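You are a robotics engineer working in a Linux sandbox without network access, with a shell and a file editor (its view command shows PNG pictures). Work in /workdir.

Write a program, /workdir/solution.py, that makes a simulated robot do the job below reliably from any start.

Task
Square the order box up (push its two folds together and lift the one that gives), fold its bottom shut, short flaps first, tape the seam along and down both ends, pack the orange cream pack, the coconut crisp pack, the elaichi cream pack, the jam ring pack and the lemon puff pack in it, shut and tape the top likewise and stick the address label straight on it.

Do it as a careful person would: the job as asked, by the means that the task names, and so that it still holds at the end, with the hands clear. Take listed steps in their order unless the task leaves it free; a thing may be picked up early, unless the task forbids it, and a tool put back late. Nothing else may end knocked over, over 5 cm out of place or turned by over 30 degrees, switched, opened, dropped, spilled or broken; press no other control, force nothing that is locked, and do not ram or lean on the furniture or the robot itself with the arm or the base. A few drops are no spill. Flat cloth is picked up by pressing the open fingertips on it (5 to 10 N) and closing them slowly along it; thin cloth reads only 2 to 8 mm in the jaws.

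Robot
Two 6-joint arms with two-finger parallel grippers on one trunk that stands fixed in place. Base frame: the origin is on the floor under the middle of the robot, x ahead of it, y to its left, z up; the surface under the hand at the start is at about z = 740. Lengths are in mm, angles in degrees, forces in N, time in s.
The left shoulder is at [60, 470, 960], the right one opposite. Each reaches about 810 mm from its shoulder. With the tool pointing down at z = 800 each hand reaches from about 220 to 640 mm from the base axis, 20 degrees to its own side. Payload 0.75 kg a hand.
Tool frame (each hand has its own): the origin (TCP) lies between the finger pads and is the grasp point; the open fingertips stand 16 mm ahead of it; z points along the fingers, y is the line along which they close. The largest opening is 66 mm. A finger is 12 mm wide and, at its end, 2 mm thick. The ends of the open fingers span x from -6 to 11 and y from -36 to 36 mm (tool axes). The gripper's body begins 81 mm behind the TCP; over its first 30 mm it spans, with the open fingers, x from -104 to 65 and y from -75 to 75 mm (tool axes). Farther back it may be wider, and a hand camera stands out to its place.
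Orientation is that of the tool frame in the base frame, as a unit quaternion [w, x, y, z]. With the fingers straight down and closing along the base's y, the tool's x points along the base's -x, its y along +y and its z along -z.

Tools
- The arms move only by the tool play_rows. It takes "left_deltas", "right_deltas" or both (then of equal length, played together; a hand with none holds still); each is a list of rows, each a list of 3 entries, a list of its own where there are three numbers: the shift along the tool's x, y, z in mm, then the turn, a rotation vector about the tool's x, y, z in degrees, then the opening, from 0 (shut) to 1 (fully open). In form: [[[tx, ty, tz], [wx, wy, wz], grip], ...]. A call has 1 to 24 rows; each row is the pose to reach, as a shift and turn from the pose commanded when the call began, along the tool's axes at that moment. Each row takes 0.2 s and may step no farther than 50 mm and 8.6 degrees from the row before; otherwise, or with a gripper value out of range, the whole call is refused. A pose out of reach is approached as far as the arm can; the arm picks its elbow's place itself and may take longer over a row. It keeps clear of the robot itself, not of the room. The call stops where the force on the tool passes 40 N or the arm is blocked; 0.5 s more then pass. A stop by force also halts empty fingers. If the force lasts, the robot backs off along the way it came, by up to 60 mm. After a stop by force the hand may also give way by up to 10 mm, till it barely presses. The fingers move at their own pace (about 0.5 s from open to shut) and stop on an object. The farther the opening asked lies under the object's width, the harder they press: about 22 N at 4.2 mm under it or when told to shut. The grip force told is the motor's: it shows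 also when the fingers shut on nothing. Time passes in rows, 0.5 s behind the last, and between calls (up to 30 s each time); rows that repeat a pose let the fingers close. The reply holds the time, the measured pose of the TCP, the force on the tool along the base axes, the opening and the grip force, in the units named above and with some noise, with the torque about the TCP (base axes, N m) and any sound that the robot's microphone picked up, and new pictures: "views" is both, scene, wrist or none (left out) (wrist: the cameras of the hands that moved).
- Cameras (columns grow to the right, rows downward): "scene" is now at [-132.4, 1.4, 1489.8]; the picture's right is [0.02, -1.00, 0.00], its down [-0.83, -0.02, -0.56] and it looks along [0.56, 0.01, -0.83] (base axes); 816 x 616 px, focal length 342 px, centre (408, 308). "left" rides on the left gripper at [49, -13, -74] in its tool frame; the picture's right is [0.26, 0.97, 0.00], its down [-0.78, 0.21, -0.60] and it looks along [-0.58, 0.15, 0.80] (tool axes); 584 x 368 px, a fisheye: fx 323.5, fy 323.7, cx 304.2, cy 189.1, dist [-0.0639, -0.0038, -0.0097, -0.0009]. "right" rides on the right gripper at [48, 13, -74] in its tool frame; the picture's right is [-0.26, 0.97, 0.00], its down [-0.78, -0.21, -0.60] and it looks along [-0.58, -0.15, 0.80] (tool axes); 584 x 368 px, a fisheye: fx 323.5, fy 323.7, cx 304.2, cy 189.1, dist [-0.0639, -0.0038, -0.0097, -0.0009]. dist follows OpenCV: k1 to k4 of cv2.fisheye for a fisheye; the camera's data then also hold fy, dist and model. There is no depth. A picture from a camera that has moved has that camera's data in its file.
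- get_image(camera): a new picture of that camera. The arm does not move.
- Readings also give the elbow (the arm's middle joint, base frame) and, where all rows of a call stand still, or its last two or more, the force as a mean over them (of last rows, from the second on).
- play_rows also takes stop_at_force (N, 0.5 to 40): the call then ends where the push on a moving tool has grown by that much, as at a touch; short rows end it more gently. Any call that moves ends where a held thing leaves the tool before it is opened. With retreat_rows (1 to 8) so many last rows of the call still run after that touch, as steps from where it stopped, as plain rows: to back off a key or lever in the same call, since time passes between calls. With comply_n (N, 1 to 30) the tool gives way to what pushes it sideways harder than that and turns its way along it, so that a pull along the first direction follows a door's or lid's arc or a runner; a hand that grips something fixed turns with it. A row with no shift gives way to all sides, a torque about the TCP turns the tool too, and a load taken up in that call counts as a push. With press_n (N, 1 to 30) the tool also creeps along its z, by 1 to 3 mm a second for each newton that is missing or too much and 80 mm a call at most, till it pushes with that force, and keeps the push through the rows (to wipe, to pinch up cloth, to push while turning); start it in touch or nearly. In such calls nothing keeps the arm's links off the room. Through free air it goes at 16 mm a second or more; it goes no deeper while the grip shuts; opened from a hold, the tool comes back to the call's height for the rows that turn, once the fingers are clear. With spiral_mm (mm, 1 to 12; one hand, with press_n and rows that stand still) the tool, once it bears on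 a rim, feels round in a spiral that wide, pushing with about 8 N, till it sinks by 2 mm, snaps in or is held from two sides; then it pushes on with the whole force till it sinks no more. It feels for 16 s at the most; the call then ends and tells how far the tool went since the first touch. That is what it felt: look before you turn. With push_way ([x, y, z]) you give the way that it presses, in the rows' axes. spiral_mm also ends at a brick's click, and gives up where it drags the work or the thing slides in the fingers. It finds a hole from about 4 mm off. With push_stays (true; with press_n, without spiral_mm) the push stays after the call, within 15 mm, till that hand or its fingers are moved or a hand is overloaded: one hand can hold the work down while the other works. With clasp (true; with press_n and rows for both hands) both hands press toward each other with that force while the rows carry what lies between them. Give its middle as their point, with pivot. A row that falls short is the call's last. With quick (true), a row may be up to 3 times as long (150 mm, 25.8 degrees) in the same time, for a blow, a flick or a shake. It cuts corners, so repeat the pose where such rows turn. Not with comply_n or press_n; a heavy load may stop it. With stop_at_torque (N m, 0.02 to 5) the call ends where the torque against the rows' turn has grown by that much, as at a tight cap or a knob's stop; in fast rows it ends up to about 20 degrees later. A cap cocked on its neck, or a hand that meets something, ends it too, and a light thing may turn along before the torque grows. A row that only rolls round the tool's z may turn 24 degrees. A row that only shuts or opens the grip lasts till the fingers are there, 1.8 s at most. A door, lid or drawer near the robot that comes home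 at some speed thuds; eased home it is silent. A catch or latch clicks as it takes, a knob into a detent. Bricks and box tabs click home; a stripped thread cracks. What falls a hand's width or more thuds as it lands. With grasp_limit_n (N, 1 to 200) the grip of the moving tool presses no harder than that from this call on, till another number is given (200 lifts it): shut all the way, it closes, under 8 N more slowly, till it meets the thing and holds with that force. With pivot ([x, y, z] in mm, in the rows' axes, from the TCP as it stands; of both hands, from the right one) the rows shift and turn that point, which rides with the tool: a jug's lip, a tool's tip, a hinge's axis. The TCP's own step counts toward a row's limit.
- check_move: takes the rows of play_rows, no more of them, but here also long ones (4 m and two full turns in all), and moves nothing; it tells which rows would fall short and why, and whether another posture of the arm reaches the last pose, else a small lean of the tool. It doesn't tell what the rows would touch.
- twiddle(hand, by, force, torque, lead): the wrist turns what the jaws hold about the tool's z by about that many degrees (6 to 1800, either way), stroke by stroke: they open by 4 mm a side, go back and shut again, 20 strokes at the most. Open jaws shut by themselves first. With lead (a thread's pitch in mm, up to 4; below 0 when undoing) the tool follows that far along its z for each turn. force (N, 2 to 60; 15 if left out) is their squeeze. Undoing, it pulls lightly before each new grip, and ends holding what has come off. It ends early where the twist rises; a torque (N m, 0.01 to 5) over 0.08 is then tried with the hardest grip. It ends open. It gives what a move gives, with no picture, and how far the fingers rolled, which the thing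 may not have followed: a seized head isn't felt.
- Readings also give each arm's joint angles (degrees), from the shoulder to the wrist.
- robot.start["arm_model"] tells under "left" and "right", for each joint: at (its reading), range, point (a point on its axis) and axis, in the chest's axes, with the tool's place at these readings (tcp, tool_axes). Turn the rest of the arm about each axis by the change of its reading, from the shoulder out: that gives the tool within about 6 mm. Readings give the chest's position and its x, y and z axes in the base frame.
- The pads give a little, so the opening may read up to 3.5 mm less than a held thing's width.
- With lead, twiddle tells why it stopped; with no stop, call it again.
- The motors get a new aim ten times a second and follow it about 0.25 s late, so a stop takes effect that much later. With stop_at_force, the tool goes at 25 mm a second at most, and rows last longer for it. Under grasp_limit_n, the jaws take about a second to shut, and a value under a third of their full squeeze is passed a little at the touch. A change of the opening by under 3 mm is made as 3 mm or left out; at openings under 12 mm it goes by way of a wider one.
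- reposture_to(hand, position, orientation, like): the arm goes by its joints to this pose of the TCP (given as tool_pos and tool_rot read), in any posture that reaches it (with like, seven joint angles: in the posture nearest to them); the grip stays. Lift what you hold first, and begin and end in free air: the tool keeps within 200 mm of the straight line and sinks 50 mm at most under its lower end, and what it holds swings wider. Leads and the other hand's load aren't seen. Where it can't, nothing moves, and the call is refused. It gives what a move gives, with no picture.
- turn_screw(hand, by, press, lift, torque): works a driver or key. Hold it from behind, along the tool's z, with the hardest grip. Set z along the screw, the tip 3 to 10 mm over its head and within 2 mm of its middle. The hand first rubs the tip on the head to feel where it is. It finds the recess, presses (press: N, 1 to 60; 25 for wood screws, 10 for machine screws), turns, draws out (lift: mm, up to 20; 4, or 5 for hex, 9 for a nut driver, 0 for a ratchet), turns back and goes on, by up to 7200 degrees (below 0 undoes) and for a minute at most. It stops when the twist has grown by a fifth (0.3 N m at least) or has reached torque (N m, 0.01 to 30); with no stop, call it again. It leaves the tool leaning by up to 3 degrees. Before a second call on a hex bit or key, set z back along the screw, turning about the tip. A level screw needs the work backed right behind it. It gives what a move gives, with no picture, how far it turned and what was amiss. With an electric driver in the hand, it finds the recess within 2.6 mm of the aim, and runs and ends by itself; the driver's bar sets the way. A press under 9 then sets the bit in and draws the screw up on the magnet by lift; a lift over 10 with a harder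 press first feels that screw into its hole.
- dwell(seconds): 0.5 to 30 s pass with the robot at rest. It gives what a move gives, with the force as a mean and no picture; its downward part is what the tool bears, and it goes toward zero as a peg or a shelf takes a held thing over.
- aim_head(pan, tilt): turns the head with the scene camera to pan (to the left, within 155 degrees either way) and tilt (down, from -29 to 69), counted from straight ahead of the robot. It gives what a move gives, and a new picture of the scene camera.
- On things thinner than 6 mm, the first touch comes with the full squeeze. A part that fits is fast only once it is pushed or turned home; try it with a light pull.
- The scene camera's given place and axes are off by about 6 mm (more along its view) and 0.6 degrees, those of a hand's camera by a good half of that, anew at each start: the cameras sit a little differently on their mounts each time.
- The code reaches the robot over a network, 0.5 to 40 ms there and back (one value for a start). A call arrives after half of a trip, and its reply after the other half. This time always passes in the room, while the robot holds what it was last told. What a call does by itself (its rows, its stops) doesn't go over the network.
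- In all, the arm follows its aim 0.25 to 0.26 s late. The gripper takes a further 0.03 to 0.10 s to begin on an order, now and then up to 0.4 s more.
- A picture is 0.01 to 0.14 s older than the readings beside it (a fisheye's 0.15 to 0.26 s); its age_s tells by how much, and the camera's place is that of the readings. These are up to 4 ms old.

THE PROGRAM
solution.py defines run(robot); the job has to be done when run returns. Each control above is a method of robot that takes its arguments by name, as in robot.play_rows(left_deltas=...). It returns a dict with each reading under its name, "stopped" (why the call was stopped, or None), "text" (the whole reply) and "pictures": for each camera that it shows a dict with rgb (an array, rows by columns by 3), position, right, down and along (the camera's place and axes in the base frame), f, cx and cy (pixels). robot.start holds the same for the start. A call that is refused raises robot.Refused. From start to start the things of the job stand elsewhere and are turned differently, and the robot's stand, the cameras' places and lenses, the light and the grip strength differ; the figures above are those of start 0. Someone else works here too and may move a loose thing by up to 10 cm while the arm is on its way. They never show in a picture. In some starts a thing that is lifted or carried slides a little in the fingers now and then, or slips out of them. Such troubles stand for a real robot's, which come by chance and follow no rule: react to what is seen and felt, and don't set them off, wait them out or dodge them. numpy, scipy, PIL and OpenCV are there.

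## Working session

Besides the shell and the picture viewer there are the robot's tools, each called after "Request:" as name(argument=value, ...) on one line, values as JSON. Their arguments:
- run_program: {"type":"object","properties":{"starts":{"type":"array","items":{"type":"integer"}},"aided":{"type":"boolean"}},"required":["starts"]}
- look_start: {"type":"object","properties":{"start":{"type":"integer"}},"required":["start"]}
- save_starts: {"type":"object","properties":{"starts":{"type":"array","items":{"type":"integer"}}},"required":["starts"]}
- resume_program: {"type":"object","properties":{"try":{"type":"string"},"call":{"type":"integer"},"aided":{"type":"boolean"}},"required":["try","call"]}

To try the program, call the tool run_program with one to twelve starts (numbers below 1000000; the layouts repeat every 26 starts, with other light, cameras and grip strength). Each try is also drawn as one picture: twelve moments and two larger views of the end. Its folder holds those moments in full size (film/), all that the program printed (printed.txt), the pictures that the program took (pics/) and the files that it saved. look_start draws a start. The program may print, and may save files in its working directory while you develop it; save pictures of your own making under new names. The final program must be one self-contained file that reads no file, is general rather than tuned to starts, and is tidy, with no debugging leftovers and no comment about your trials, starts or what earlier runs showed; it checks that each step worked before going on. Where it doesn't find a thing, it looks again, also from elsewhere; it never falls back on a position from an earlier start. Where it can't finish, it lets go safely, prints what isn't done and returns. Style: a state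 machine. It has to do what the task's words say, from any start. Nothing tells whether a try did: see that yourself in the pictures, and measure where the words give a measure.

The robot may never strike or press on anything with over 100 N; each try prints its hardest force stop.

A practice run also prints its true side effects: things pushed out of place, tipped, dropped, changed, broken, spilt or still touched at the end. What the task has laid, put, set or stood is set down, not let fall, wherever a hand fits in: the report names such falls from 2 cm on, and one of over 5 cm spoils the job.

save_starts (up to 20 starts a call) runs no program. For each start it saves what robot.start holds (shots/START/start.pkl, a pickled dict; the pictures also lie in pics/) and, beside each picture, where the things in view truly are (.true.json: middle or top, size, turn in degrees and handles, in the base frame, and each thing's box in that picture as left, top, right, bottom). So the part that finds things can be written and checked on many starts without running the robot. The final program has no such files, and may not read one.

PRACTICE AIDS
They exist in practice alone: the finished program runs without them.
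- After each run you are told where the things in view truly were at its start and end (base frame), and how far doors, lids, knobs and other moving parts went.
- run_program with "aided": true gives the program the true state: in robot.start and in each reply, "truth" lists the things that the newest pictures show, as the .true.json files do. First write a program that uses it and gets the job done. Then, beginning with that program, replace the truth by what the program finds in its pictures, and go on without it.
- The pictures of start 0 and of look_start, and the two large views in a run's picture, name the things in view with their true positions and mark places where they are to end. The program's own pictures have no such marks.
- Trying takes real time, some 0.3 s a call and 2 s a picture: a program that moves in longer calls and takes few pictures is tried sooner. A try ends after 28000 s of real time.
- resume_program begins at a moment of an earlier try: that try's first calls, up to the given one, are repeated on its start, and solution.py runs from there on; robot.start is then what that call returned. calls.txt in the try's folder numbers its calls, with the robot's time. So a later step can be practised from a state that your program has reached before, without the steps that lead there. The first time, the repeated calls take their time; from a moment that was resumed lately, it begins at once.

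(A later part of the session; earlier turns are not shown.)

Request:
run_program(starts=[0,2,4,5,10,11,12,13,14,15,16,17], aided=true)

```text
start 0: the program ran to its end; ended at 1184 s after 830 calls; force stops 0; side effects: none; picture: runs/094_start0/film.png
truly, at the start (base frame, mm): order box middle [471.0, 92.0, 742.0], turned -98.0 degrees; orange cream pack middle [373.0, 400.0, 766.0], turned -94.0 degrees; order box inside top [425.0, 98.0, 833.0], turned -98.0 degrees; coconut crisp pack middle [437.0, 400.0, 766.0], turned -97.0 degrees; elaichi cream pack middle [500.0, 389.0, 766.0], turned -93.0 degrees; jam ring pack middle [565.0, 389.0, 766.0], turned -96.0 degrees; lemon puff pack middle [628.0, 378.0, 766.0], turned -94.0 degrees; address label middle [687.0, -190.0, 815.0], turned -90.0 degrees; order box back bottom flap middle [350.0, -74.0, 752.0], turned to 0.0 degrees (shut 90.0, open 0.0); order box back wall middle [448.0, -87.0, 752.0], turned to 178.0 degrees (shut 90.0, open 0.0); order box front bottom flap middle [373.0, 105.0, 742.0], turned to 0.0 degrees (shut 90.0, open 0.0); order box left bottom flap middle [383.0, 144.0, 749.0], turned to 0.0 degrees (shut 90.0, open 0.0); order box left wall middle [477.0, 131.0, 749.0], turned to 2.0 degrees (shut 90.0, open 0.0); order box back top flap middle [546.0, -100.0, 752.0], turned to 0.0 degrees (shut 90.0, open 0.0); order tray middle [501.0, 392.0, 746.0], turned -95.0 degrees; order box front top flap middle [569.0, 79.0, 742.0], turned to 0.0 degrees (shut 90.0, open 0.0)
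truly, at the end (base frame, mm): order box middle [472.0, 37.0, 795.0], turned -89.0 degrees; orange cream pack middle [393.0, -11.0, 769.0], turned 1.0 degrees; coconut crisp pack middle [404.0, 402.0, 766.0], turned -95.0 degrees; elaichi cream pack middle [501.0, 389.0, 766.0], turned -93.0 degrees; jam ring pack middle [565.0, 389.0, 766.0], turned -96.0 degrees; lemon puff pack middle [628.0, 378.0, 766.0], turned -94.0 degrees; address label middle [687.0, -190.0, 815.0], turned -90.0 degrees; order box left top flap middle [378.0, 170.0, 890.0], turned to -0.0 degrees (shut 90.0, open 0.0); order tray middle [501.0, 392.0, 746.0], turned -95.0 degrees
truly, parts that move: order box back bottom flap turns from 90 (shut) to 0 (open) degrees: 0 at the start, 0 to 90.3 on the way, 90.1 at the end; order box back wall turns from 90 (shut) to 0 (open) degrees: 178 at the start, 45 to 178 on the way, 88.1 at the end; order box front bottom flap turns from 90 (shut) to 0 (open) degrees: 0 at the start, 0 to 90.3 on the way, 89.9 at the end; order box left bottom flap turns from 90 (shut) to 0 (open) degrees: 0 at the start, -4.6 to 145 on the way, 89.8 at the end; order box left wall turns from 90 (shut) to 0 (open) degrees: 2 at the start, 2 to 135 on the way, 91.9 at the end; order box back top flap turns from 90 (shut) to 0 (open) degrees: 0 at the start, -2.3 to 2 on the way, 0.7 at the end; order box front top flap turns from 90 (shut) to 0 (open) degrees: 0 at the start, -0.8 to 2.2 on the way, 0.5 at the end; order box left top flap turns from 90 (shut) to 0 (open) degrees: 0 at the start, 0 to 0 on the way, -0 at the end
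Tape is missing: along seam, down last end
pack: the coconut crisp pack has been moved
pack: the coconut crisp pack is not in the jaws
pack: the coconut crisp pack is not in the jaws
pack: the coconut crisp pack is not in the jaws
pack: the coconut crisp pack is not in the jaws
pack: the coconut crisp pack is not in the jaws
pack: the coconut crisp pack is not in the jaws
pack: the coconut crisp pack is not in the jaws
Not done: pack the coconut crisp pack, pack the elaichi cream pack, pack the jam ring pack, pack the lemon puff pack, shut and tape its top, stick the label on straight, put the tape gun back

start 2: the program ran to its end; ended at 1935 s after 1365 calls; force stops 0; side effects: order label is still touched; picture: runs/094_start2/film.png
truly, at the start (base frame, mm): order box middle [467.0, 104.0, 742.0], turned -82.0 degrees; orange cream pack middle [367.0, 371.0, 766.0], turned -84.0 degrees; order box inside top [420.0, 97.0, 833.0], turned -82.0 degrees; coconut crisp pack middle [431.0, 382.0, 766.0], turned -87.0 degrees; elaichi cream pack middle [495.0, 381.0, 766.0], turned -83.0 degrees; jam ring pack middle [558.0, 393.0, 766.0], turned -86.0 degrees; lemon puff pack middle [622.0, 392.0, 766.0], turned -84.0 degrees; address label middle [700.0, -188.0, 815.0], turned -91.0 degrees; order box back bottom flap middle [394.0, -88.0, 752.0], turned to 0.0 degrees (shut 90.0, open 0.0); order box front bottom flap middle [369.0, 90.0, 742.0], turned to 0.0 degrees (shut 90.0, open 0.0); order box left bottom flap middle [367.0, 130.0, 749.0], turned to 0.0 degrees (shut 90.0, open 0.0); order box back wall middle [492.0, -74.0, 752.0], turned to 178.0 degrees (shut 90.0, open 0.0); order box left wall middle [461.0, 143.0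, 749.0], turned to 2.0 degrees (shut 90.0, open 0.0); order tray middle [495.0, 384.0, 746.0], turned -85.0 degrees; order box back top flap middle [590.0, -60.0, 752.0], turned to 0.0 degrees (shut 90.0, open 0.0); order box front top flap middle [564.0, 118.0, 742.0], turned to 0.0 degrees (shut 90.0, open 0.0)
truly, at the end (base frame, mm): lemon puff pack middle [408.0, 74.0, 809.0], turned 2.0 degrees; address label middle [249.0, -542.0, 1035.0], turned 0.0 degrees; order tray middle [495.0, 384.0, 746.0], turned -85.0 degrees
truly, parts that move: order box back bottom flap turns from 90 (shut) to 0 (open) degrees: 0 at the start, -1.4 to 90.3 on the way, 90 at the end; order box front bottom flap turns from 90 (shut) to 0 (open) degrees: 0 at the start, -0.9 to 90.3 on the way, 90 at the end; order box left bottom flap turns from 90 (shut) to 0 (open) degrees: 0 at the start, -3.9 to 144.7 on the way, 89.8 at the end; order box back wall turns from 90 (shut) to 0 (open) degrees: 178 at the start, 45 to 178 on the way, 88.6 at the end; order box left wall turns from 90 (shut) to 0 (open) degrees: 2 at the start, 2 to 135 on the way, 91.4 at the end; order box back top flap turns from 90 (shut) to 0 (open) degrees: 0 at the start, -1 to 90.3 on the way, 88.5 at the end; order box front top flap turns from 90 (shut) to 0 (open) degrees: 0 at the start, -0.8 to 90.3 on the way, 89.9 at the end; order box left top flap turns from 90 (shut) to 0 (open) degrees: 0 at the start, -5.3 to 144.5 on the way, 89.7 at the end
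tape_seam: stopped (right hand): the held thing left the tool
Tape is missing: up first end, onto seam
Tape is missing: up first end, onto seam
Tape is missing: up first end, onto seam
take_label: the label has stayed on its feeder
take_label: the right arm has no posture for [754. -57. 842.]
take_label: the right arm has no posture for [754. -57. 850.]
take_label: the right arm has no posture for [754. -57. 846.]
take_label: the right arm has no posture for [754. -57. 842.]
take_label: the right arm has no posture for [754. -57. 850.]
take_label: the right arm has no posture for [754. -57. 846.]
take_label: the right arm has no posture for [754. -57. 842.]
Not done: stick the label on straight, put the tape gun back

start 4: the program ran to its end; ended at 619 s after 595 calls; force stops 0; side effects: order gun on the floor; picture: runs/094_start4/film.png
truly, at the start (base frame, mm): order box middle [454.0, 129.0, 742.0], turned -93.0 degrees; orange cream pack middle [364.0, 377.0, 766.0], turned -88.0 degrees; order box inside top [407.0, 131.0, 833.0], turned -93.0 degrees; coconut crisp pack middle [428.0, 385.0, 766.0], turned -91.0 degrees; elaichi cream pack middle [492.0, 381.0, 766.0], turned -87.0 degrees; jam ring pack middle [556.0, 388.0, 766.0], turned -90.0 degrees; lemon puff pack middle [620.0, 384.0, 766.0], turned -88.0 degrees; address label middle [687.0, -190.0, 815.0], turned -90.0 degrees; order box back bottom flap middle [346.0, -46.0, 752.0], turned to 0.0 degrees (shut 90.0, open 0.0); order box front bottom flap middle [355.0, 134.0, 742.0], turned to 0.0 degrees (shut 90.0, open 0.0); order box left bottom flap middle [361.0, 173.0, 749.0], turned to 0.0 degrees (shut 90.0, open 0.0); order box back wall middle [445.0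, -51.0, 752.0], turned to 178.0 degrees (shut 90.0, open 0.0); order box left wall middle [456.0, 169.0, 749.0], turned to 2.0 degrees (shut 90.0, open 0.0); order tray middle [492.0, 384.0, 746.0], turned -89.0 degrees; order box back top flap middle [543.0, -56.0, 752.0], turned to 0.0 degrees (shut 90.0, open 0.0); order box front top flap middle [553.0, 124.0, 742.0], turned to 0.0 degrees (shut 90.0, open 0.0)
truly, at the end (base frame, mm): order box middle [454.0, 129.0, 742.0], turned -93.0 degrees; orange cream pack middle [364.0, 377.0, 766.0], turned -88.0 degrees; order box inside top [407.0, 131.0, 833.0], turned -93.0 degrees; coconut crisp pack middle [428.0, 385.0, 766.0], turned -91.0 degrees; elaichi cream pack middle [492.0, 381.0, 766.0], turned -87.0 degrees; jam ring pack middle [556.0, 388.0, 766.0], turned -90.0 degrees; lemon puff pack middle [620.0, 384.0, 766.0], turned -88.0 degrees; address label middle [687.0, -190.0, 815.0], turned -90.0 degrees; order tray middle [492.0, 384.0, 746.0], turned -89.0 degrees
truly, parts that move: order box back bottom flap turns from 90 (shut) to 0 (open) degrees: 0 at the start, 0 to 0 on the way, 0 at the end; order box front bottom flap turns from 90 (shut) to 0 (open) degrees: 0 at the start, 0 to 0 on the way, 0 at the end; order box left bottom flap turns from 90 (shut) to 0 (open) degrees: 0 at the start, 0 to 0 on the way, 0 at the end; order box back wall turns from 90 (shut) to 0 (open) degrees: 178 at the start, 178 to 178 on the way, 178 at the end; order box left wall turns from 90 (shut) to 0 (open) degrees: 2 at the start, 2 to 2 on the way, 2 at the end; order box back top flap turns from 90 (shut) to 0 (open) degrees: 0 at the start, 0 to 0 on the way, 0 at the end; order box front top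 flap turns from 90 (shut) to 0 (open) degrees: 0 at the start, 0 to 0 on the way, 0 at the end; order box left top flap turns from 90 (shut) to 0 (open) degrees: 0 at the start, 0 to 0 on the way, 0 at the end
park_gun: stopped (right hand): the held thing left the tool
park_gun: the tape gun is not to be seen
park_gun: the tape gun is not to be seen
park_gun: the tape gun is not to be seen
park_gun: the tape gun is not to be seen
park_gun: the tape gun is not to be seen
park_gun: the tape gun is not to be seen
park_gun: the tape gun is not to be seen
Not done: square the box up, shut and tape its bottom, pack the orange cream pack, pack the coconut crisp pack, pack the elaichi cream pack, pack the jam ring pack, pack the lemon puff pack, shut and tape its top, stick the label on straight, put the tape gun back

start 5: the program ran to its end; ended at 1596 s after 1095 calls; force stops 0; side effects: none; picture: runs/094_start5/film.png
truly, at the start (base frame, mm): order box middle [420.0, 103.0, 742.0], turned -90.0 degrees; orange cream pack middle [312.0, 358.0, 766.0], turned -85.0 degrees; order box inside top [373.0, 103.0, 833.0], turned -90.0 degrees; coconut crisp pack middle [375.0, 368.0, 766.0], turned -88.0 degrees; elaichi cream pack middle [439.0, 366.0, 766.0], turned -84.0 degrees; jam ring pack middle [503.0, 376.0, 766.0], turned -87.0 degrees; lemon puff pack middle [567.0, 375.0, 766.0], turned -85.0 degrees; address label middle [637.0, -190.0, 815.0], turned -90.0 degrees; order box back bottom flap middle [322.0, -78.0, 752.0], turned to 0.0 degrees (shut 90.0, open 0.0); order box back wall middle [421.0, -77.0, 752.0], turned to 178.0 degrees (shut 90.0, open 0.0); order box front bottom flap middle [321.0, 102.0, 742.0],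 turned to 0.0 degrees (shut 90.0, open 0.0); order box left bottom flap middle [325.0, 142.0, 749.0], turned to 0.0 degrees (shut 90.0, open 0.0); order box left wall middle [420.0, 143.0, 749.0], turned to 2.0 degrees (shut 90.0, open 0.0); order box back top flap middle [520.0, -76.0, 752.0], turned to 0.0 degrees (shut 90.0, open 0.0); order box front top flap middle [519.0, 104.0, 742.0], turned to 0.0 degrees (shut 90.0, open 0.0); order tray middle [439.0, 369.0, 746.0], turned -86.0 degrees
truly, at the end (base frame, mm): order box middle [491.0, 52.0, 795.0], turned -87.0 degrees; lemon puff pack middle [406.0, 61.0, 809.0], turned 2.0 degrees; address label middle [248.0, -533.0, 1037.0], turned 5.0 degrees; order tray middle [439.0, 370.0, 746.0], turned -86.0 degrees
truly, parts that move: order box back bottom flap turns from 90 (shut) to 0 (open) degrees: 0 at the start, 0 to 90.3 on the way, 90 at the end; order box back wall turns from 90 (shut) to 0 (open) degrees: 178 at the start, 45 to 178 on the way, 88.6 at the end; order box front bottom flap turns from 90 (shut) to 0 (open) degrees: 0 at the start, 0 to 90.3 on the way, 90 at the end; order box left bottom flap turns from 90 (shut) to 0 (open) degrees: 0 at the start, -4 to 144.8 on the way, 89.7 at the end; order box left wall turns from 90 (shut) to 0 (open) degrees: 2 at the start, 2 to 135 on the way, 91.4 at the end; order box back top flap turns from 90 (shut) to 0 (open) degrees: 0 at the start, -1.1 to 90.3 on the way, 89.2 at the end; order box front top flap turns from 90 (shut) to 0 (open) degrees: 0 at the start, -0.8 to 90.3 on the way, 90.1 at the end; order box left top flap turns from 90 (shut) to 0 (open) degrees: 0 at the start, -5.5 to 144.6 on the way, 89.8 at the end
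park_gun: stopped (right hand): the held thing left the tool
check_tape: stopped (right hand): the held thing left the tool
Tape is missing: up first end
tape_seam: stopped (right hand): the held thing left the tool
take_label: the label has stayed on its feeder
take_label: the right arm has no posture for [710.   5. 842.]
take_label: the right arm has no posture for [710.   5. 850.]
take_label: the right arm has no posture for [710.   5. 846.]
take_label: the right arm has no posture for [710.   5. 842.]
take_label: the right arm has no posture for [710.   5. 850.]
take_label: the right arm has no posture for [710.   5. 846.]

start 10: the program ran to its end; ended at 1479 s after 866 calls; force stops 0; side effects: none; picture: runs/094_start10/film.png
truly, at the start (base frame, mm): order box middle [467.0, 78.0, 742.0], turned -91.0 degrees; orange cream pack middle [357.0, 372.0, 766.0], turned -88.0 degrees; order box inside top [420.0, 79.0, 833.0], turned -91.0 degrees; coconut crisp pack middle [421.0, 379.0, 766.0], turned -91.0 degrees; elaichi cream pack middle [485.0, 374.0, 766.0], turned -87.0 degrees; jam ring pack middle [549.0, 380.0, 766.0], turned -90.0 degrees; lemon puff pack middle [613.0, 375.0, 766.0], turned -88.0 degrees; address label middle [687.0, -190.0, 815.0], turned -90.0 degrees; order box front bottom flap middle [368.0, 80.0, 742.0], turned to 0.0 degrees (shut 90.0, open 0.0); order box back bottom flap middle [365.0, -100.0, 752.0], turned to 0.0 degrees (shut 90.0, open 0.0); order box left bottom flap middle [373.0, 120.0, 749.0], turned to 0.0 degrees (shut 90.0, open 0.0); order box back wall middle [464.0, -102.0, 752.0], turned to 178.0 degrees (shut 90.0, open 0.0); order box left wall middle [468.0, 118.0,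 749.0], turned to 2.0 degrees (shut 90.0, open 0.0); order box front top flap middle [566.0, 76.0, 742.0], turned to 0.0 degrees (shut 90.0, open 0.0); order box back top flap middle [562.0, -104.0, 752.0], turned to 0.0 degrees (shut 90.0, open 0.0); order box left top flap middle [563.0, 116.0, 749.0], turned to 0.0 degrees (shut 90.0, open 0.0)
truly, at the end (base frame, mm): order box middle [437.0, -49.0, 795.0], turned -44.0 degrees; orange cream pack middle [455.0, -177.0, 769.0], turned 46.0 degrees; elaichi cream pack middle [366.0, -99.0, 765.0], turned 47.0 degrees; jam ring pack middle [414.0, -138.0, 813.0], turned 47.0 degrees; lemon puff pack middle [368.0, -100.0, 809.0], turned 47.0 degrees; address label middle [687.0, -190.0, 815.0], turned -90.0 degrees; order box right top flap middle [466.0, -204.0, 890.0], turned to 0.2 degrees (shut 90.0, open 0.0); order box back top flap middle [331.0, -151.0, 874.0], turned to 54.9 degrees (shut 90.0, open 0.0); order tray middle [485.0, 377.0, 746.0], turned -89.0 degrees
truly, parts that move: order box front bottom flap turns from 90 (shut) to 0 (open) degrees: 0 at the start, 0 to 90.3 on the way, 90 at the end; order box back bottom flap turns from 90 (shut) to 0 (open) degrees: 0 at the start, 0 to 90.3 on the way, 90 at the end; order box left bottom flap turns from 90 (shut) to 0 (open) degrees: 0 at the start, -4.7 to 145.1 on the way, 89.8 at the end; order box back wall turns from 90 (shut) to 0 (open) degrees: 178 at the start, 45 to 178 on the way, 88.2 at the end; order box left wall turns from 90 (shut) to 0 (open) degrees: 2 at the start, 2 to 135 on the way, 91.8 at the end; order box front top flap turns from 90 (shut) to 0 (open) degrees: 0 at the start, -0.3 to 91.2 on the way, 54.1 at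 the end; order box back top flap turns from 90 (shut) to 0 (open) degrees: 0 at the start, -1 to 92.7 on the way, 54.9 at the end; order box left top flap turns from 90 (shut) to 0 (open) degrees: 0 at the start, -14.9 to 0 on the way, -1.4 at the end
Not done: shut and tape its top, stick the label on straight, put the tape gun back

start 11: the program ran to its end; ended at 1351 s after 910 calls; force stops 0; side effects: order label is still touched; picture: runs/094_start11/film.png
truly, at the start (base frame, mm): order box middle [409.0, 113.0, 742.0], turned -100.0 degrees; orange cream pack middle [309.0, 359.0, 766.0], turned -85.0 degrees; order box inside top [363.0, 121.0, 833.0], turned -100.0 degrees; coconut crisp pack middle [372.0, 369.0, 766.0], turned -88.0 degrees; elaichi cream pack middle [437.0, 367.0, 766.0], turned -84.0 degrees; jam ring pack middle [500.0, 377.0, 766.0], turned -87.0 degrees; lemon puff pack middle [564.0, 375.0, 766.0], turned -85.0 degrees; address label middle [637.0, -190.0, 815.0], turned -90.0 degrees; order box back bottom flap middle [280.0, -46.0, 752.0], turned to 0.0 degrees (shut 90.0, open 0.0); order box back wall middle [377.0, -64.0, 752.0], turned to 178.0 degrees (shut 90.0, open 0.0); order box front bottom flap middle [312.0, 131.0, 742.0], turned to 0.0 degrees (shut 90.0, open 0.0); order box left bottom flap middle [323.0, 169.0, 749.0], turned to 0.0 degrees (shut 90.0, open 0.0); order box left wall middle [416.0, 153.0, 749.0], turned to 2.0 degrees (shut 90.0, open 0.0); order box back top flap middle [474.0, -82.0, 752.0], turned to 0.0 degrees (shut 90.0, open 0.0); order box front top flap middle [506.0, 95.0, 742.0], turned to 0.0 degrees (shut 90.0, open 0.0); order box left top flap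 middle [509.0, 136.0, 749.0], turned to 0.0 degrees (shut 90.0, open 0.0)
truly, at the end (base frame, mm): order box middle [495.0, 53.0, 795.0], turned -87.0 degrees; lemon puff pack middle [410.0, 67.0, 809.0], turned 3.0 degrees; address label middle [258.0, -546.0, 1040.0], turned -2.0 degrees; order tray middle [436.0, 371.0, 746.0], turned -87.0 degrees
truly, parts that move: order box back bottom flap turns from 90 (shut) to 0 (open) degrees: 0 at the start, 0 to 90.3 on the way, 90 at the end; order box back wall turns from 90 (shut) to 0 (open) degrees: 178 at the start, 45 to 178 on the way, 88.3 at the end; order box front bottom flap turns from 90 (shut) to 0 (open) degrees: 0 at the start, 0 to 90.3 on the way, 90 at the end; order box left bottom flap turns from 90 (shut) to 0 (open) degrees: 0 at the start, -4.4 to 145.5 on the way, 89.7 at the end; order box left wall turns from 90 (shut) to 0 (open) degrees: 2 at the start, 2 to 135 on the way, 91.7 at the end; order box back top flap turns from 90 (shut) to 0 (open) degrees: 0 at the start, -0.9 to 90.3 on the way, 89.8 at the end; order box front top flap turns from 90 (shut) to 0 (open) degrees: 0 at the start, -0.2 to 90.3 on the way, 90.2 at the end; order box left top flap turns from 90 (shut) to 0 (open) degrees: 0 at the start, -4.8 to 144.8 on the way, 89.9 at the end
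take_label: the label has stayed on its feeder
take_label: the right arm has no posture for [710.   9. 842.]
take_label: the right arm has no posture for [710.   9. 850.]
take_label: the right arm has no posture for [710.   9. 846.]
take_label: the right arm has no posture for [710.   9. 842.]
take_label: the right arm has no posture for [710.   9. 850.]
take_label: the right arm has no posture for [710.   9. 846.]
take_label: the right arm has no posture for [710.   9. 842.]
Not done: stick the label on straight, put the tape gun back

start 12: the program ran to its end; ended at 1384 s after 922 calls; force stops 0; side effects: order label is still touched; picture: runs/094_start12/film.png
truly, at the start (base frame, mm): order box middle [468.0, 142.0, 742.0], turned -97.0 degrees; orange cream pack middle [358.0, 393.0, 766.0], turned -87.0 degrees; order box inside top [421.0, 148.0, 833.0], turned -97.0 degrees; coconut crisp pack middle [422.0, 400.0, 766.0], turned -90.0 degrees; elaichi cream pack middle [486.0, 396.0, 766.0], turned -86.0 degrees; jam ring pack middle [550.0, 404.0, 766.0], turned -89.0 degrees; lemon puff pack middle [614.0, 400.0, 766.0], turned -87.0 degrees; address label middle [687.0, -190.0, 815.0], turned -90.0 degrees; order box back bottom flap middle [348.0, -24.0, 752.0], turned to 0.0 degrees (shut 90.0, open 0.0); order box back wall middle [446.0, -36.0, 752.0], turned to 178.0 degrees (shut 90.0, open 0.0); order box front bottom flap middle [370.0, 155.0, 742.0], turned to 0.0 degrees (shut 90.0, open 0.0); order box left bottom flap middle [379.0, 194.0, 749.0], turned to 0.0 degrees (shut 90.0, open 0.0); order box back top flap middle [544.0, -49.0, 752.0], turned to 0.0 degrees (shut 90.0, open 0.0); order box left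 wall middle [473.0, 182.0, 749.0], turned to 2.0 degrees (shut 90.0, open 0.0); order box front top flap middle [566.0, 130.0, 742.0], turned to 0.0 degrees (shut 90.0, open 0.0); order box left top flap middle [567.0, 170.0, 749.0], turned to 0.0 degrees (shut 90.0, open 0.0)
truly, at the end (base frame, mm): order box middle [496.0, 57.0, 795.0], turned -87.0 degrees; lemon puff pack middle [411.0, 67.0, 809.0], turned 5.0 degrees; address label middle [253.0, -546.0, 1034.0], turned 37.0 degrees; order tray middle [486.0, 399.0, 746.0], turned -88.0 degrees
truly, parts that move: order box back bottom flap turns from 90 (shut) to 0 (open) degrees: 0 at the start, 0 to 90.3 on the way, 90 at the end; order box back wall turns from 90 (shut) to 0 (open) degrees: 178 at the start, 45 to 178 on the way, 88.6 at the end; order box front bottom flap turns from 90 (shut) to 0 (open) degrees: 0 at the start, 0 to 90.3 on the way, 90 at the end; order box left bottom flap turns from 90 (shut) to 0 (open) degrees: 0 at the start, -3.9 to 145 on the way, 89.8 at the end; order box back top flap turns from 90 (shut) to 0 (open) degrees: 0 at the start, -1.3 to 90.3 on the way, 90 at the end; order box left wall turns from 90 (shut) to 0 (open) degrees: 2 at the start, 2 to 135 on the way, 91.4 at the end; order box front top flap turns from 90 (shut) to 0 (open) degrees: 0 at the start, -0.8 to 90.3 on the way, 90.2 at the end; order box left top flap turns from 90 (shut) to 0 (open) degrees: 0 at the start, -5.8 to 144.8 on the way, 89.9 at the end
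take_label: the label has stayed on its feeder
take_label: the right arm has no posture for [748. -54. 842.]
take_label: the right arm has no posture for [748. -54. 850.]
take_label: the right arm has no posture for [748. -54. 846.]
take_label: the right arm has no posture for [748. -54. 842.]
take_label: the right arm has no posture for [748. -54. 850.]
take_label: the right arm has no posture for [748. -54. 846.]
take_label: the right arm has no posture for [748. -54. 842.]
Not done: stick the label on straight, put the tape gun back

start 13: the program ran to its end; ended at 1045 s after 711 calls; force stops 0; side effects: none; picture: runs/094_start13/film.png
truly, at the start (base frame, mm): order box middle [470.0, 173.0, 742.0], turned -92.0 degrees; orange cream pack middle [363.0, 413.0, 766.0], turned -91.0 degrees; order box inside top [423.0, 175.0, 833.0], turned -92.0 degrees; coconut crisp pack middle [427.0, 417.0, 766.0], turned -94.0 degrees; elaichi cream pack middle [491.0, 409.0, 766.0], turned -90.0 degrees; jam ring pack middle [555.0, 413.0, 766.0], turned -93.0 degrees; lemon puff pack middle [619.0, 405.0, 766.0], turned -91.0 degrees; address label middle [692.0, -138.0, 815.0], turned -92.0 degrees; order box back bottom flap middle [364.0, -3.0, 752.0], turned to 0.0 degrees (shut 90.0, open 0.0); order box back wall middle [463.0, -7.0, 752.0], turned to 178.0 degrees (shut 90.0, open 0.0); order box front bottom flap middle [371.0, 177.0, 742.0], turned to 0.0 degrees (shut 90.0, open 0.0); order box back top flap middle [562.0, -10.0, 752.0], turned to 0.0 degrees (shut 90.0, open 0.0); order tray middle [491.0, 412.0, 746.0], turned -92.0 degrees; order box left bottom flap middle [376.0, 217.0, 749.0], turned to 0.0 degrees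 (shut 90.0, open 0.0); order box left wall middle [471.0, 213.0, 749.0], turned to 2.0 degrees (shut 90.0, open 0.0); order box front top flap middle [569.0, 169.0, 742.0], turned to 0.0 degrees (shut 90.0, open 0.0)
truly, at the end (base frame, mm): order box middle [483.0, 37.0, 795.0], turned -89.0 degrees; orange cream pack middle [404.0, -10.0, 769.0], turned 1.0 degrees; coconut crisp pack middle [394.0, 425.0, 766.0], turned -93.0 degrees; elaichi cream pack middle [491.0, 409.0, 766.0], turned -90.0 degrees; jam ring pack middle [555.0, 413.0, 766.0], turned -93.0 degrees; lemon puff pack middle [619.0, 405.0, 766.0], turned -91.0 degrees; address label middle [692.0, -138.0, 815.0], turned -92.0 degrees; order box left top flap middle [389.0, 170.0, 890.0], turned to 0.0 degrees (shut 90.0, open 0.0); order tray middle [491.0, 412.0, 746.0], turned -92.0 degrees
truly, parts that move: order box back bottom flap turns from 90 (shut) to 0 (open) degrees: 0 at the start, 0 to 90.3 on the way, 90.1 at the end; order box back wall turns from 90 (shut) to 0 (open) degrees: 178 at the start, 45 to 178 on the way, 88 at the end; order box front bottom flap turns from 90 (shut) to 0 (open) degrees: 0 at the start, 0 to 90.3 on the way, 90 at the end; order box back top flap turns from 90 (shut) to 0 (open) degrees: 0 at the start, -1 to 1.6 on the way, 1 at the end; order box left bottom flap turns from 90 (shut) to 0 (open) degrees: 0 at the start, -5 to 144.8 on the way, 89.8 at the end; order box left wall turns from 90 (shut) to 0 (open) degrees: 2 at the start, 2 to 135 on the way, 92 at the end; order box front top flap turns from 90 (shut) to 0 (open) degrees: 0 at the start, -0.5 to 1.1 on the way, 0.2 at the end; order box left top flap turns from 90 (shut)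 to 0 (open) degrees: 0 at the start, 0 to 0 on the way, 0 at the end
pack: the coconut crisp pack has been moved
pack: the coconut crisp pack is not in the jaws
pack: the coconut crisp pack is not in the jaws
pack: the coconut crisp pack is not in the jaws
pack: the coconut crisp pack is not in the jaws
pack: the coconut crisp pack is not in the jaws
pack: the coconut crisp pack is not in the jaws
pack: the coconut crisp pack is not in the jaws
Not done: pack the coconut crisp pack, pack the elaichi cream pack, pack the jam ring pack, pack the lemon puff pack, shut and tape its top, stick the label on straight, put the tape gun back

start 14: the program ran to its end; ended at 1349 s after 833 calls; force stops 0; side effects: none; picture: runs/094_start14/film.png
truly, at the start (base frame, mm): order box middle [472.0, 136.0, 742.0], turned -92.0 degrees; orange cream pack middle [378.0, 391.0, 766.0], turned -92.0 degrees; order box inside top [425.0, 137.0, 833.0], turned -92.0 degrees; coconut crisp pack middle [442.0, 394.0, 766.0], turned -95.0 degrees; elaichi cream pack middle [506.0, 385.0, 766.0], turned -91.0 degrees; jam ring pack middle [570.0, 388.0, 766.0], turned -94.0 degrees; lemon puff pack middle [633.0, 379.0, 766.0], turned -92.0 degrees; address label middle [687.0, -190.0, 815.0], turned -90.0 degrees; order box back bottom flap middle [367.0, -41.0, 752.0], turned to 0.0 degrees (shut 90.0, open 0.0); order box back wall middle [466.0, -44.0, 752.0], turned to 178.0 degrees (shut 90.0, open 0.0); order box front bottom flap middle [373.0, 139.0, 742.0], turned to 0.0 degrees (shut 90.0, open 0.0); order box left bottom flap middle [379.0, 179.0, 749.0], turned to 0.0 degrees (shut 90.0, open 0.0); order box back top flap middle [565.0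, -47.0, 752.0], turned to 0.0 degrees (shut 90.0, open 0.0); order box left wall middle [473.0, 176.0, 749.0], turned to 2.0 degrees (shut 90.0, open 0.0); order tray middle [506.0, 388.0, 746.0], turned -93.0 degrees; order box front top flap middle [571.0, 132.0, 742.0], turned to 0.0 degrees (shut 90.0, open 0.0)
truly, at the end (base frame, mm): order box middle [422.0, -86.0, 795.0], turned -40.0 degrees; orange cream pack middle [453.0, -205.0, 769.0], turned 50.0 degrees; jam ring pack middle [395.0, -160.0, 812.0], turned 54.0 degrees; lemon puff pack middle [352.0, -134.0, 809.0], turned 54.0 degrees; address label middle [687.0, -190.0, 815.0], turned -90.0 degrees; order box back top flap middle [322.0, -199.0, 880.0], turned to 46.3 degrees (shut 90.0, open 0.0); order box back wall middle [300.0, -224.0, 795.0], turned to 88.7 degrees (shut 90.0, open 0.0); order box right top flap middle [428.0, -210.0, 846.0], turned to 87.4 degrees (shut 90.0, open 0.0)
truly, parts that move: order box back bottom flap turns from 90 (shut) to 0 (open) degrees: 0 at the start, 0 to 90.3 on the way, 90 at the end; order box back wall turns from 90 (shut) to 0 (open) degrees: 178 at the start, 45 to 178 on the way, 88.7 at the end; order box front bottom flap turns from 90 (shut) to 0 (open) degrees: 0 at the start, 0 to 90.3 on the way, 90 at the end; order box left bottom flap turns from 90 (shut) to 0 (open) degrees: 0 at the start, -3.8 to 145 on the way, 89.8 at the end; order box back top flap turns from 90 (shut) to 0 (open) degrees: 0 at the start, -1.1 to 79.5 on the way, 46.3 at the end; order box left wall turns from 90 (shut) to 0 (open) degrees: 2 at the start, 2 to 135 on the way, 91.3 at the end; order box front top flap turns from 90 (shut) to 0 (open) degrees: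 0 at the start, -22.1 to 50.2 on the way, 25.1 at the end; order box left top flap turns from 90 (shut) to 0 (open) degrees: 0 at the start, -5 to 145 on the way, 88.4 at the end
tape_seam: stopped (left hand): the held thing left the tool
shut_flaps: the long flaps have not gone down
shut_flaps: the left arm has no posture for [363. -21. 967.]
shut_flaps: the left arm has no posture for [363. -21. 967.]
shut_flaps: the left arm has no posture for [363. -21. 967.]
shut_flaps: the left arm has no posture for [363. -21. 967.]
shut_flaps: the left arm has no posture for [363. -21. 967.]
shut_flaps: the left arm has no posture for [363. -21. 967.]
Not done: shut and tape its top, stick the label on straight, put the tape gun back

start 15: the program ran to its end; ended at 1582 s after 1141 calls; force stops 0; side effects: order gun on the floor; order box back top is still touched; order box front top is still touched; picture: runs/094_start15/film.png
truly, at the start (base frame, mm): order box middle [418.0, 120.0, 742.0], turned -90.0 degrees; orange cream pack middle [325.0, 362.0, 766.0], turned -89.0 degrees; order box inside top [371.0, 120.0, 833.0], turned -90.0 degrees; coconut crisp pack middle [389.0, 368.0, 766.0], turned -92.0 degrees; elaichi cream pack middle [453.0, 362.0, 766.0], turned -88.0 degrees; jam ring pack middle [517.0, 368.0, 766.0], turned -91.0 degrees; lemon puff pack middle [581.0, 362.0, 766.0], turned -89.0 degrees; address label middle [637.0, -190.0, 815.0], turned -90.0 degrees; order box back bottom flap middle [320.0, -60.0, 752.0], turned to 0.0 degrees (shut 90.0, open 0.0); order box front bottom flap middle [320.0, 120.0, 742.0], turned to 0.0 degrees (shut 90.0, open 0.0); order box left bottom flap middle [324.0, 160.0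, 749.0], turned to 0.0 degrees (shut 90.0, open 0.0); order box back wall middle [418.0, -60.0, 752.0], turned to 178.0 degrees (shut 90.0, open 0.0); order box left wall middle [418.0, 160.0, 749.0], turned to 2.0 degrees (shut 90.0, open 0.0); order box back top flap middle [517.0, -60.0, 752.0], turned to 0.0 degrees (shut 90.0, open 0.0); order box front top flap middle [517.0, 120.0, 742.0], turned to 0.0 degrees (shut 90.0, open 0.0); order box left top flap middle [513.0, 160.0, 749.0], turned to 0.0 degrees (shut 90.0, open 0.0)
truly, at the end (base frame, mm): order box middle [422.0, -46.0, 795.0], turned -37.0 degrees; lemon puff pack middle [364.0, -108.0, 811.0], turned 55.0 degrees; address label middle [637.0, -190.0, 815.0], turned -90.0 degrees; order box left top flap middle [296.0, -68.0, 844.0], turned to 90.0 degrees (shut 90.0, open 0.0); order box left wall middle [260.0, -40.0, 795.0], turned to 91.2 degrees (shut 90.0, open 0.0); order box front top flap middle [395.0, -82.0, 848.0], turned to 90.3 degrees (shut 90.0, open 0.0); order box back top flap middle [337.0, -154.0, 848.0], turned to 90.3 degrees (shut 90.0, open 0.0); order box back wall middle [309.0, -191.0, 795.0], turned to 88.8 degrees (shut 90.0, open 0.0); order box back bottom flap middle [337.0, -154.0, 742.0], turned to 90.0 degrees (shut 90.0, open 0.0); order box right top flap middle [435.0, -169.0, 844.0], turned to 90.0 degrees (shut 90.0, open 0.0); label feeder middle [663.0, -190.0, 777.0], turned -90.0 degrees
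truly, parts that move: order box back bottom flap turns from 90 (shut) to 0 (open) degrees: 0 at the start, 0 to 90.3 on the way, 90 at the end; order box front bottom flap turns from 90 (shut) to 0 (open) degrees: 0 at the start, 0 to 90.3 on the way, 90 at the end; order box left bottom flap turns from 90 (shut) to 0 (open) degrees: 0 at the start, -5 to 145.2 on the way, 89.8 at the end; order box back wall turns from 90 (shut) to 0 (open) degrees: 178 at the start, 45 to 178 on the way, 88.8 at the end; order box left wall turns from 90 (shut) to 0 (open) degrees: 2 at the start, 2 to 135 on the way, 91.2 at the end; order box back top flap turns from 90 (shut) to 0 (open) degrees: 0 at the start, -0.5 to 90.3 on the way, 90.3 at the end; order box front top flap turns from 90 (shut) to 0 (open) degrees: 0 at the start, -0.4 to 90.3 on the way, 90.3 at the end; order box left top flap turns from 90 (shut) to 0 (open) degrees: 0 at the start, -5.2 to 145.1 on the way, 90 at the end
Tape is missing: up first end
tape_seam: stopped (right hand): the held thing left the tool
check_tape: stopped (right hand): the held thing left the tool
pack: stopped in row 3 (left hand): the held thing left the tool
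tape_seam: the tape gun is not to be seen
tape_seam: the tape gun is not to be seen
tape_seam: the tape gun is not to be seen
tape_seam: the tape gun is not to be seen
tape_seam: the tape gun is not to be seen
tape_seam: the tape gun is not to be seen
tape_seam: the tape gun is not to be seen

start 16: the program ran to its end; ended at 1461 s after 952 calls; force stops 0; side effects: none; picture: runs/094_start16/film.png
truly, at the start (base frame, mm): order box middle [468.0, 170.0, 742.0], turned -90.0 degrees; orange cream pack middle [371.0, 405.0, 766.0], turned -88.0 degrees; order box inside top [421.0, 170.0, 833.0], turned -90.0 degrees; coconut crisp pack middle [434.0, 413.0, 766.0], turned -91.0 degrees; elaichi cream pack middle [498.0, 408.0, 766.0], turned -87.0 degrees; jam ring pack middle [562.0, 416.0, 766.0], turned -90.0 degrees; lemon puff pack middle [626.0, 412.0, 766.0], turned -88.0 degrees; address label middle [687.0, -140.0, 815.0], turned -90.0 degrees; order box back bottom flap middle [370.0, -10.0, 752.0], turned to 0.0 degrees (shut 90.0, open 0.0); order box front bottom flap middle [370.0, 170.0, 742.0], turned to 0.0 degrees (shut 90.0, open 0.0); order box back wall middle [468.0, -10.0, 752.0], turned to 178.0 degrees (shut 90.0, open 0.0); order box left bottom flap middle [374.0, 210.0, 749.0], turned to 0.0 degrees (shut 90.0, open 0.0); order box left wall middle [468.0, 210.0, 749.0], turned to 2.0 degrees (shut 90.0, open 0.0); order tray middle [498.0, 411.0, 746.0], turned -89.0 degrees; order box back top flap middle [567.0, -10.0, 752.0], turned to 0.0 degrees (shut 90.0, open 0.0); red tape gun middle [470.0, -203.0, 769.0], turned -5.0 degrees
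truly, at the end (base frame, mm): order box middle [507.0, 13.0, 795.0], turned -89.0 degrees; lemon puff pack middle [431.0, 27.0, 809.0], turned 1.0 degrees; address label middle [462.0, 16.0, 851.0], turned 1.0 degrees; order tray middle [498.0, 411.0, 746.0], turned -89.0 degrees
truly, parts that move: order box back bottom flap turns from 90 (shut) to 0 (open) degrees: 0 at the start, 0 to 90.3 on the way, 90 at the end; order box front bottom flap turns from 90 (shut) to 0 (open) degrees: 0 at the start, 0 to 90.3 on the way, 90 at the end; order box back wall turns from 90 (shut) to 0 (open) degrees: 178 at the start, 45 to 178 on the way, 88.4 at the end; order box left bottom flap turns from 90 (shut) to 0 (open) degrees: 0 at the start, -4.7 to 145.1 on the way, 89.8 at the end; order box left wall turns from 90 (shut) to 0 (open) degrees: 2 at the start, 2 to 135 on the way, 91.6 at the end; order box back top flap turns from 90 (shut) to 0 (open) degrees: 0 at the start, -1 to 90.3 on the way, 89.7 at the end; order box right bottom flap turns from 90 (shut) to 0 (open) degrees: -0 at the start, -1.2 to 145 on the way, 89.7 at the end; order box left top flap turns from 90 (shut) to 0 (open) degrees: 0 at the start, -5 to 145 on the way, 89.9 at the end
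pack: the lemon puff pack has been moved
shut_flaps: the long flaps have not gone down
The box is packed, taped and labelled.

start 17: the program ran to its end; ended at 1215 s after 842 calls; force stops 0; side effects: none; picture: runs/094_start17/film.png
truly, at the start (base frame, mm): order box middle [476.0, 76.0, 742.0], turned -89.0 degrees; orange cream pack middle [351.0, 402.0, 766.0], turned -90.0 degrees; order box inside top [429.0, 76.0, 833.0], turned -89.0 degrees; coconut crisp pack middle [415.0, 408.0, 766.0], turned -93.0 degrees; elaichi cream pack middle [479.0, 401.0, 766.0], turned -89.0 degrees; jam ring pack middle [543.0, 406.0, 766.0], turned -92.0 degrees; lemon puff pack middle [607.0, 399.0, 766.0], turned -90.0 degrees; address label middle [684.0, -192.0, 815.0], turned -87.0 degrees; order box front bottom flap middle [377.0, 75.0, 742.0], turned to 0.0 degrees (shut 90.0, open 0.0); order box left bottom flap middle [381.0, 115.0, 749.0], turned to 0.0 degrees (shut 90.0, open 0.0); order box back bottom flap middle [380.0, -105.0, 752.0], turned to 0.0 degrees (shut 90.0, open 0.0); order box left wall middle [476.0, 116.0, 749.0], turned to 2.0 degrees (shut 90.0, open 0.0); order box back wall middle [478.0, -104.0, 752.0], turned to 178.0 degrees (shut 90.0, open 0.0); order box front top flap middle [575.0, 77.0, 742.0], turned to 0.0 degrees (shut 90.0, open 0.0); order box left top flap middle [571.0, 117.0, 749.0], turned to 0.0 degrees (shut 90.0, open 0.0); order box back top flap middle [577.0, -103.0, 752.0], turned to 0.0 degrees (shut 90.0, open 0.0)
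truly, at the end (base frame, mm): order box middle [474.0, 40.0, 795.0], turned -88.0 degrees; orange cream pack middle [393.0, -7.0, 769.0], turned 2.0 degrees; coconut crisp pack middle [413.0, 408.0, 766.0], turned -94.0 degrees; elaichi cream pack middle [479.0, 401.0, 766.0], turned -89.0 degrees; jam ring pack middle [543.0, 406.0, 766.0], turned -92.0 degrees; lemon puff pack middle [607.0, 399.0, 766.0], turned -90.0 degrees; address label middle [684.0, -192.0, 815.0], turned -87.0 degrees; order box left top flap middle [377.0, 172.0, 890.0], turned to 0.0 degrees (shut 90.0, open 0.0); order tray middle [479.0, 404.0, 746.0], turned -91.0 degrees
truly, parts that move: order box front bottom flap turns from 90 (shut) to 0 (open) degrees: 0 at the start, 0 to 90.3 on the way, 90 at the end; order box left bottom flap turns from 90 (shut) to 0 (open) degrees: 0 at the start, -5.1 to 144.9 on the way, 89.8 at the end; order box back bottom flap turns from 90 (shut) to 0 (open) degrees: 0 at the start, 0 to 90.3 on the way, 90.1 at the end; order box left wall turns from 90 (shut) to 0 (open) degrees: 2 at the start, 2 to 135 on the way, 92 at the end; order box back wall turns from 90 (shut) to 0 (open) degrees: 178 at the start, 45 to 178 on the way, 88 at the end; order box front top flap turns from 90 (shut) to 0 (open) degrees: 0 at the start, -1.1 to 0.8 on the way, 0.5 at the end; order box left top flap turns from 90 (shut) to 0 (open) degrees: 0 at the start, 0 to 0 on the way, 0 at the end; order box back top flap turns from 90 (shut) to 0 (open) degrees: 0 at the start, -1.1 to 1.4 on the way, 1.4 at the end
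park_gun: stopped (right hand): the held thing left the tool
tape_seam: stopped (right hand): the held thing left the tool
pack: stopped in row 3 (left hand): the held thing left the tool
pack: the coconut crisp pack is not in the jaws
pack: the coconut crisp pack is not in the jaws
pack: the coconut crisp pack is not in the jaws
pack: the coconut crisp pack is not in the jaws
pack: the coconut crisp pack is not in the jaws
pack: the coconut crisp pack is not in the jaws
pack: the coconut crisp pack is not in the jaws
Not done: pack the coconut crisp pack, pack the elaichi cream pack, pack the jam ring pack, pack the lemon puff pack, shut and tape its top, stick the label on straight, put the tape gun back
```

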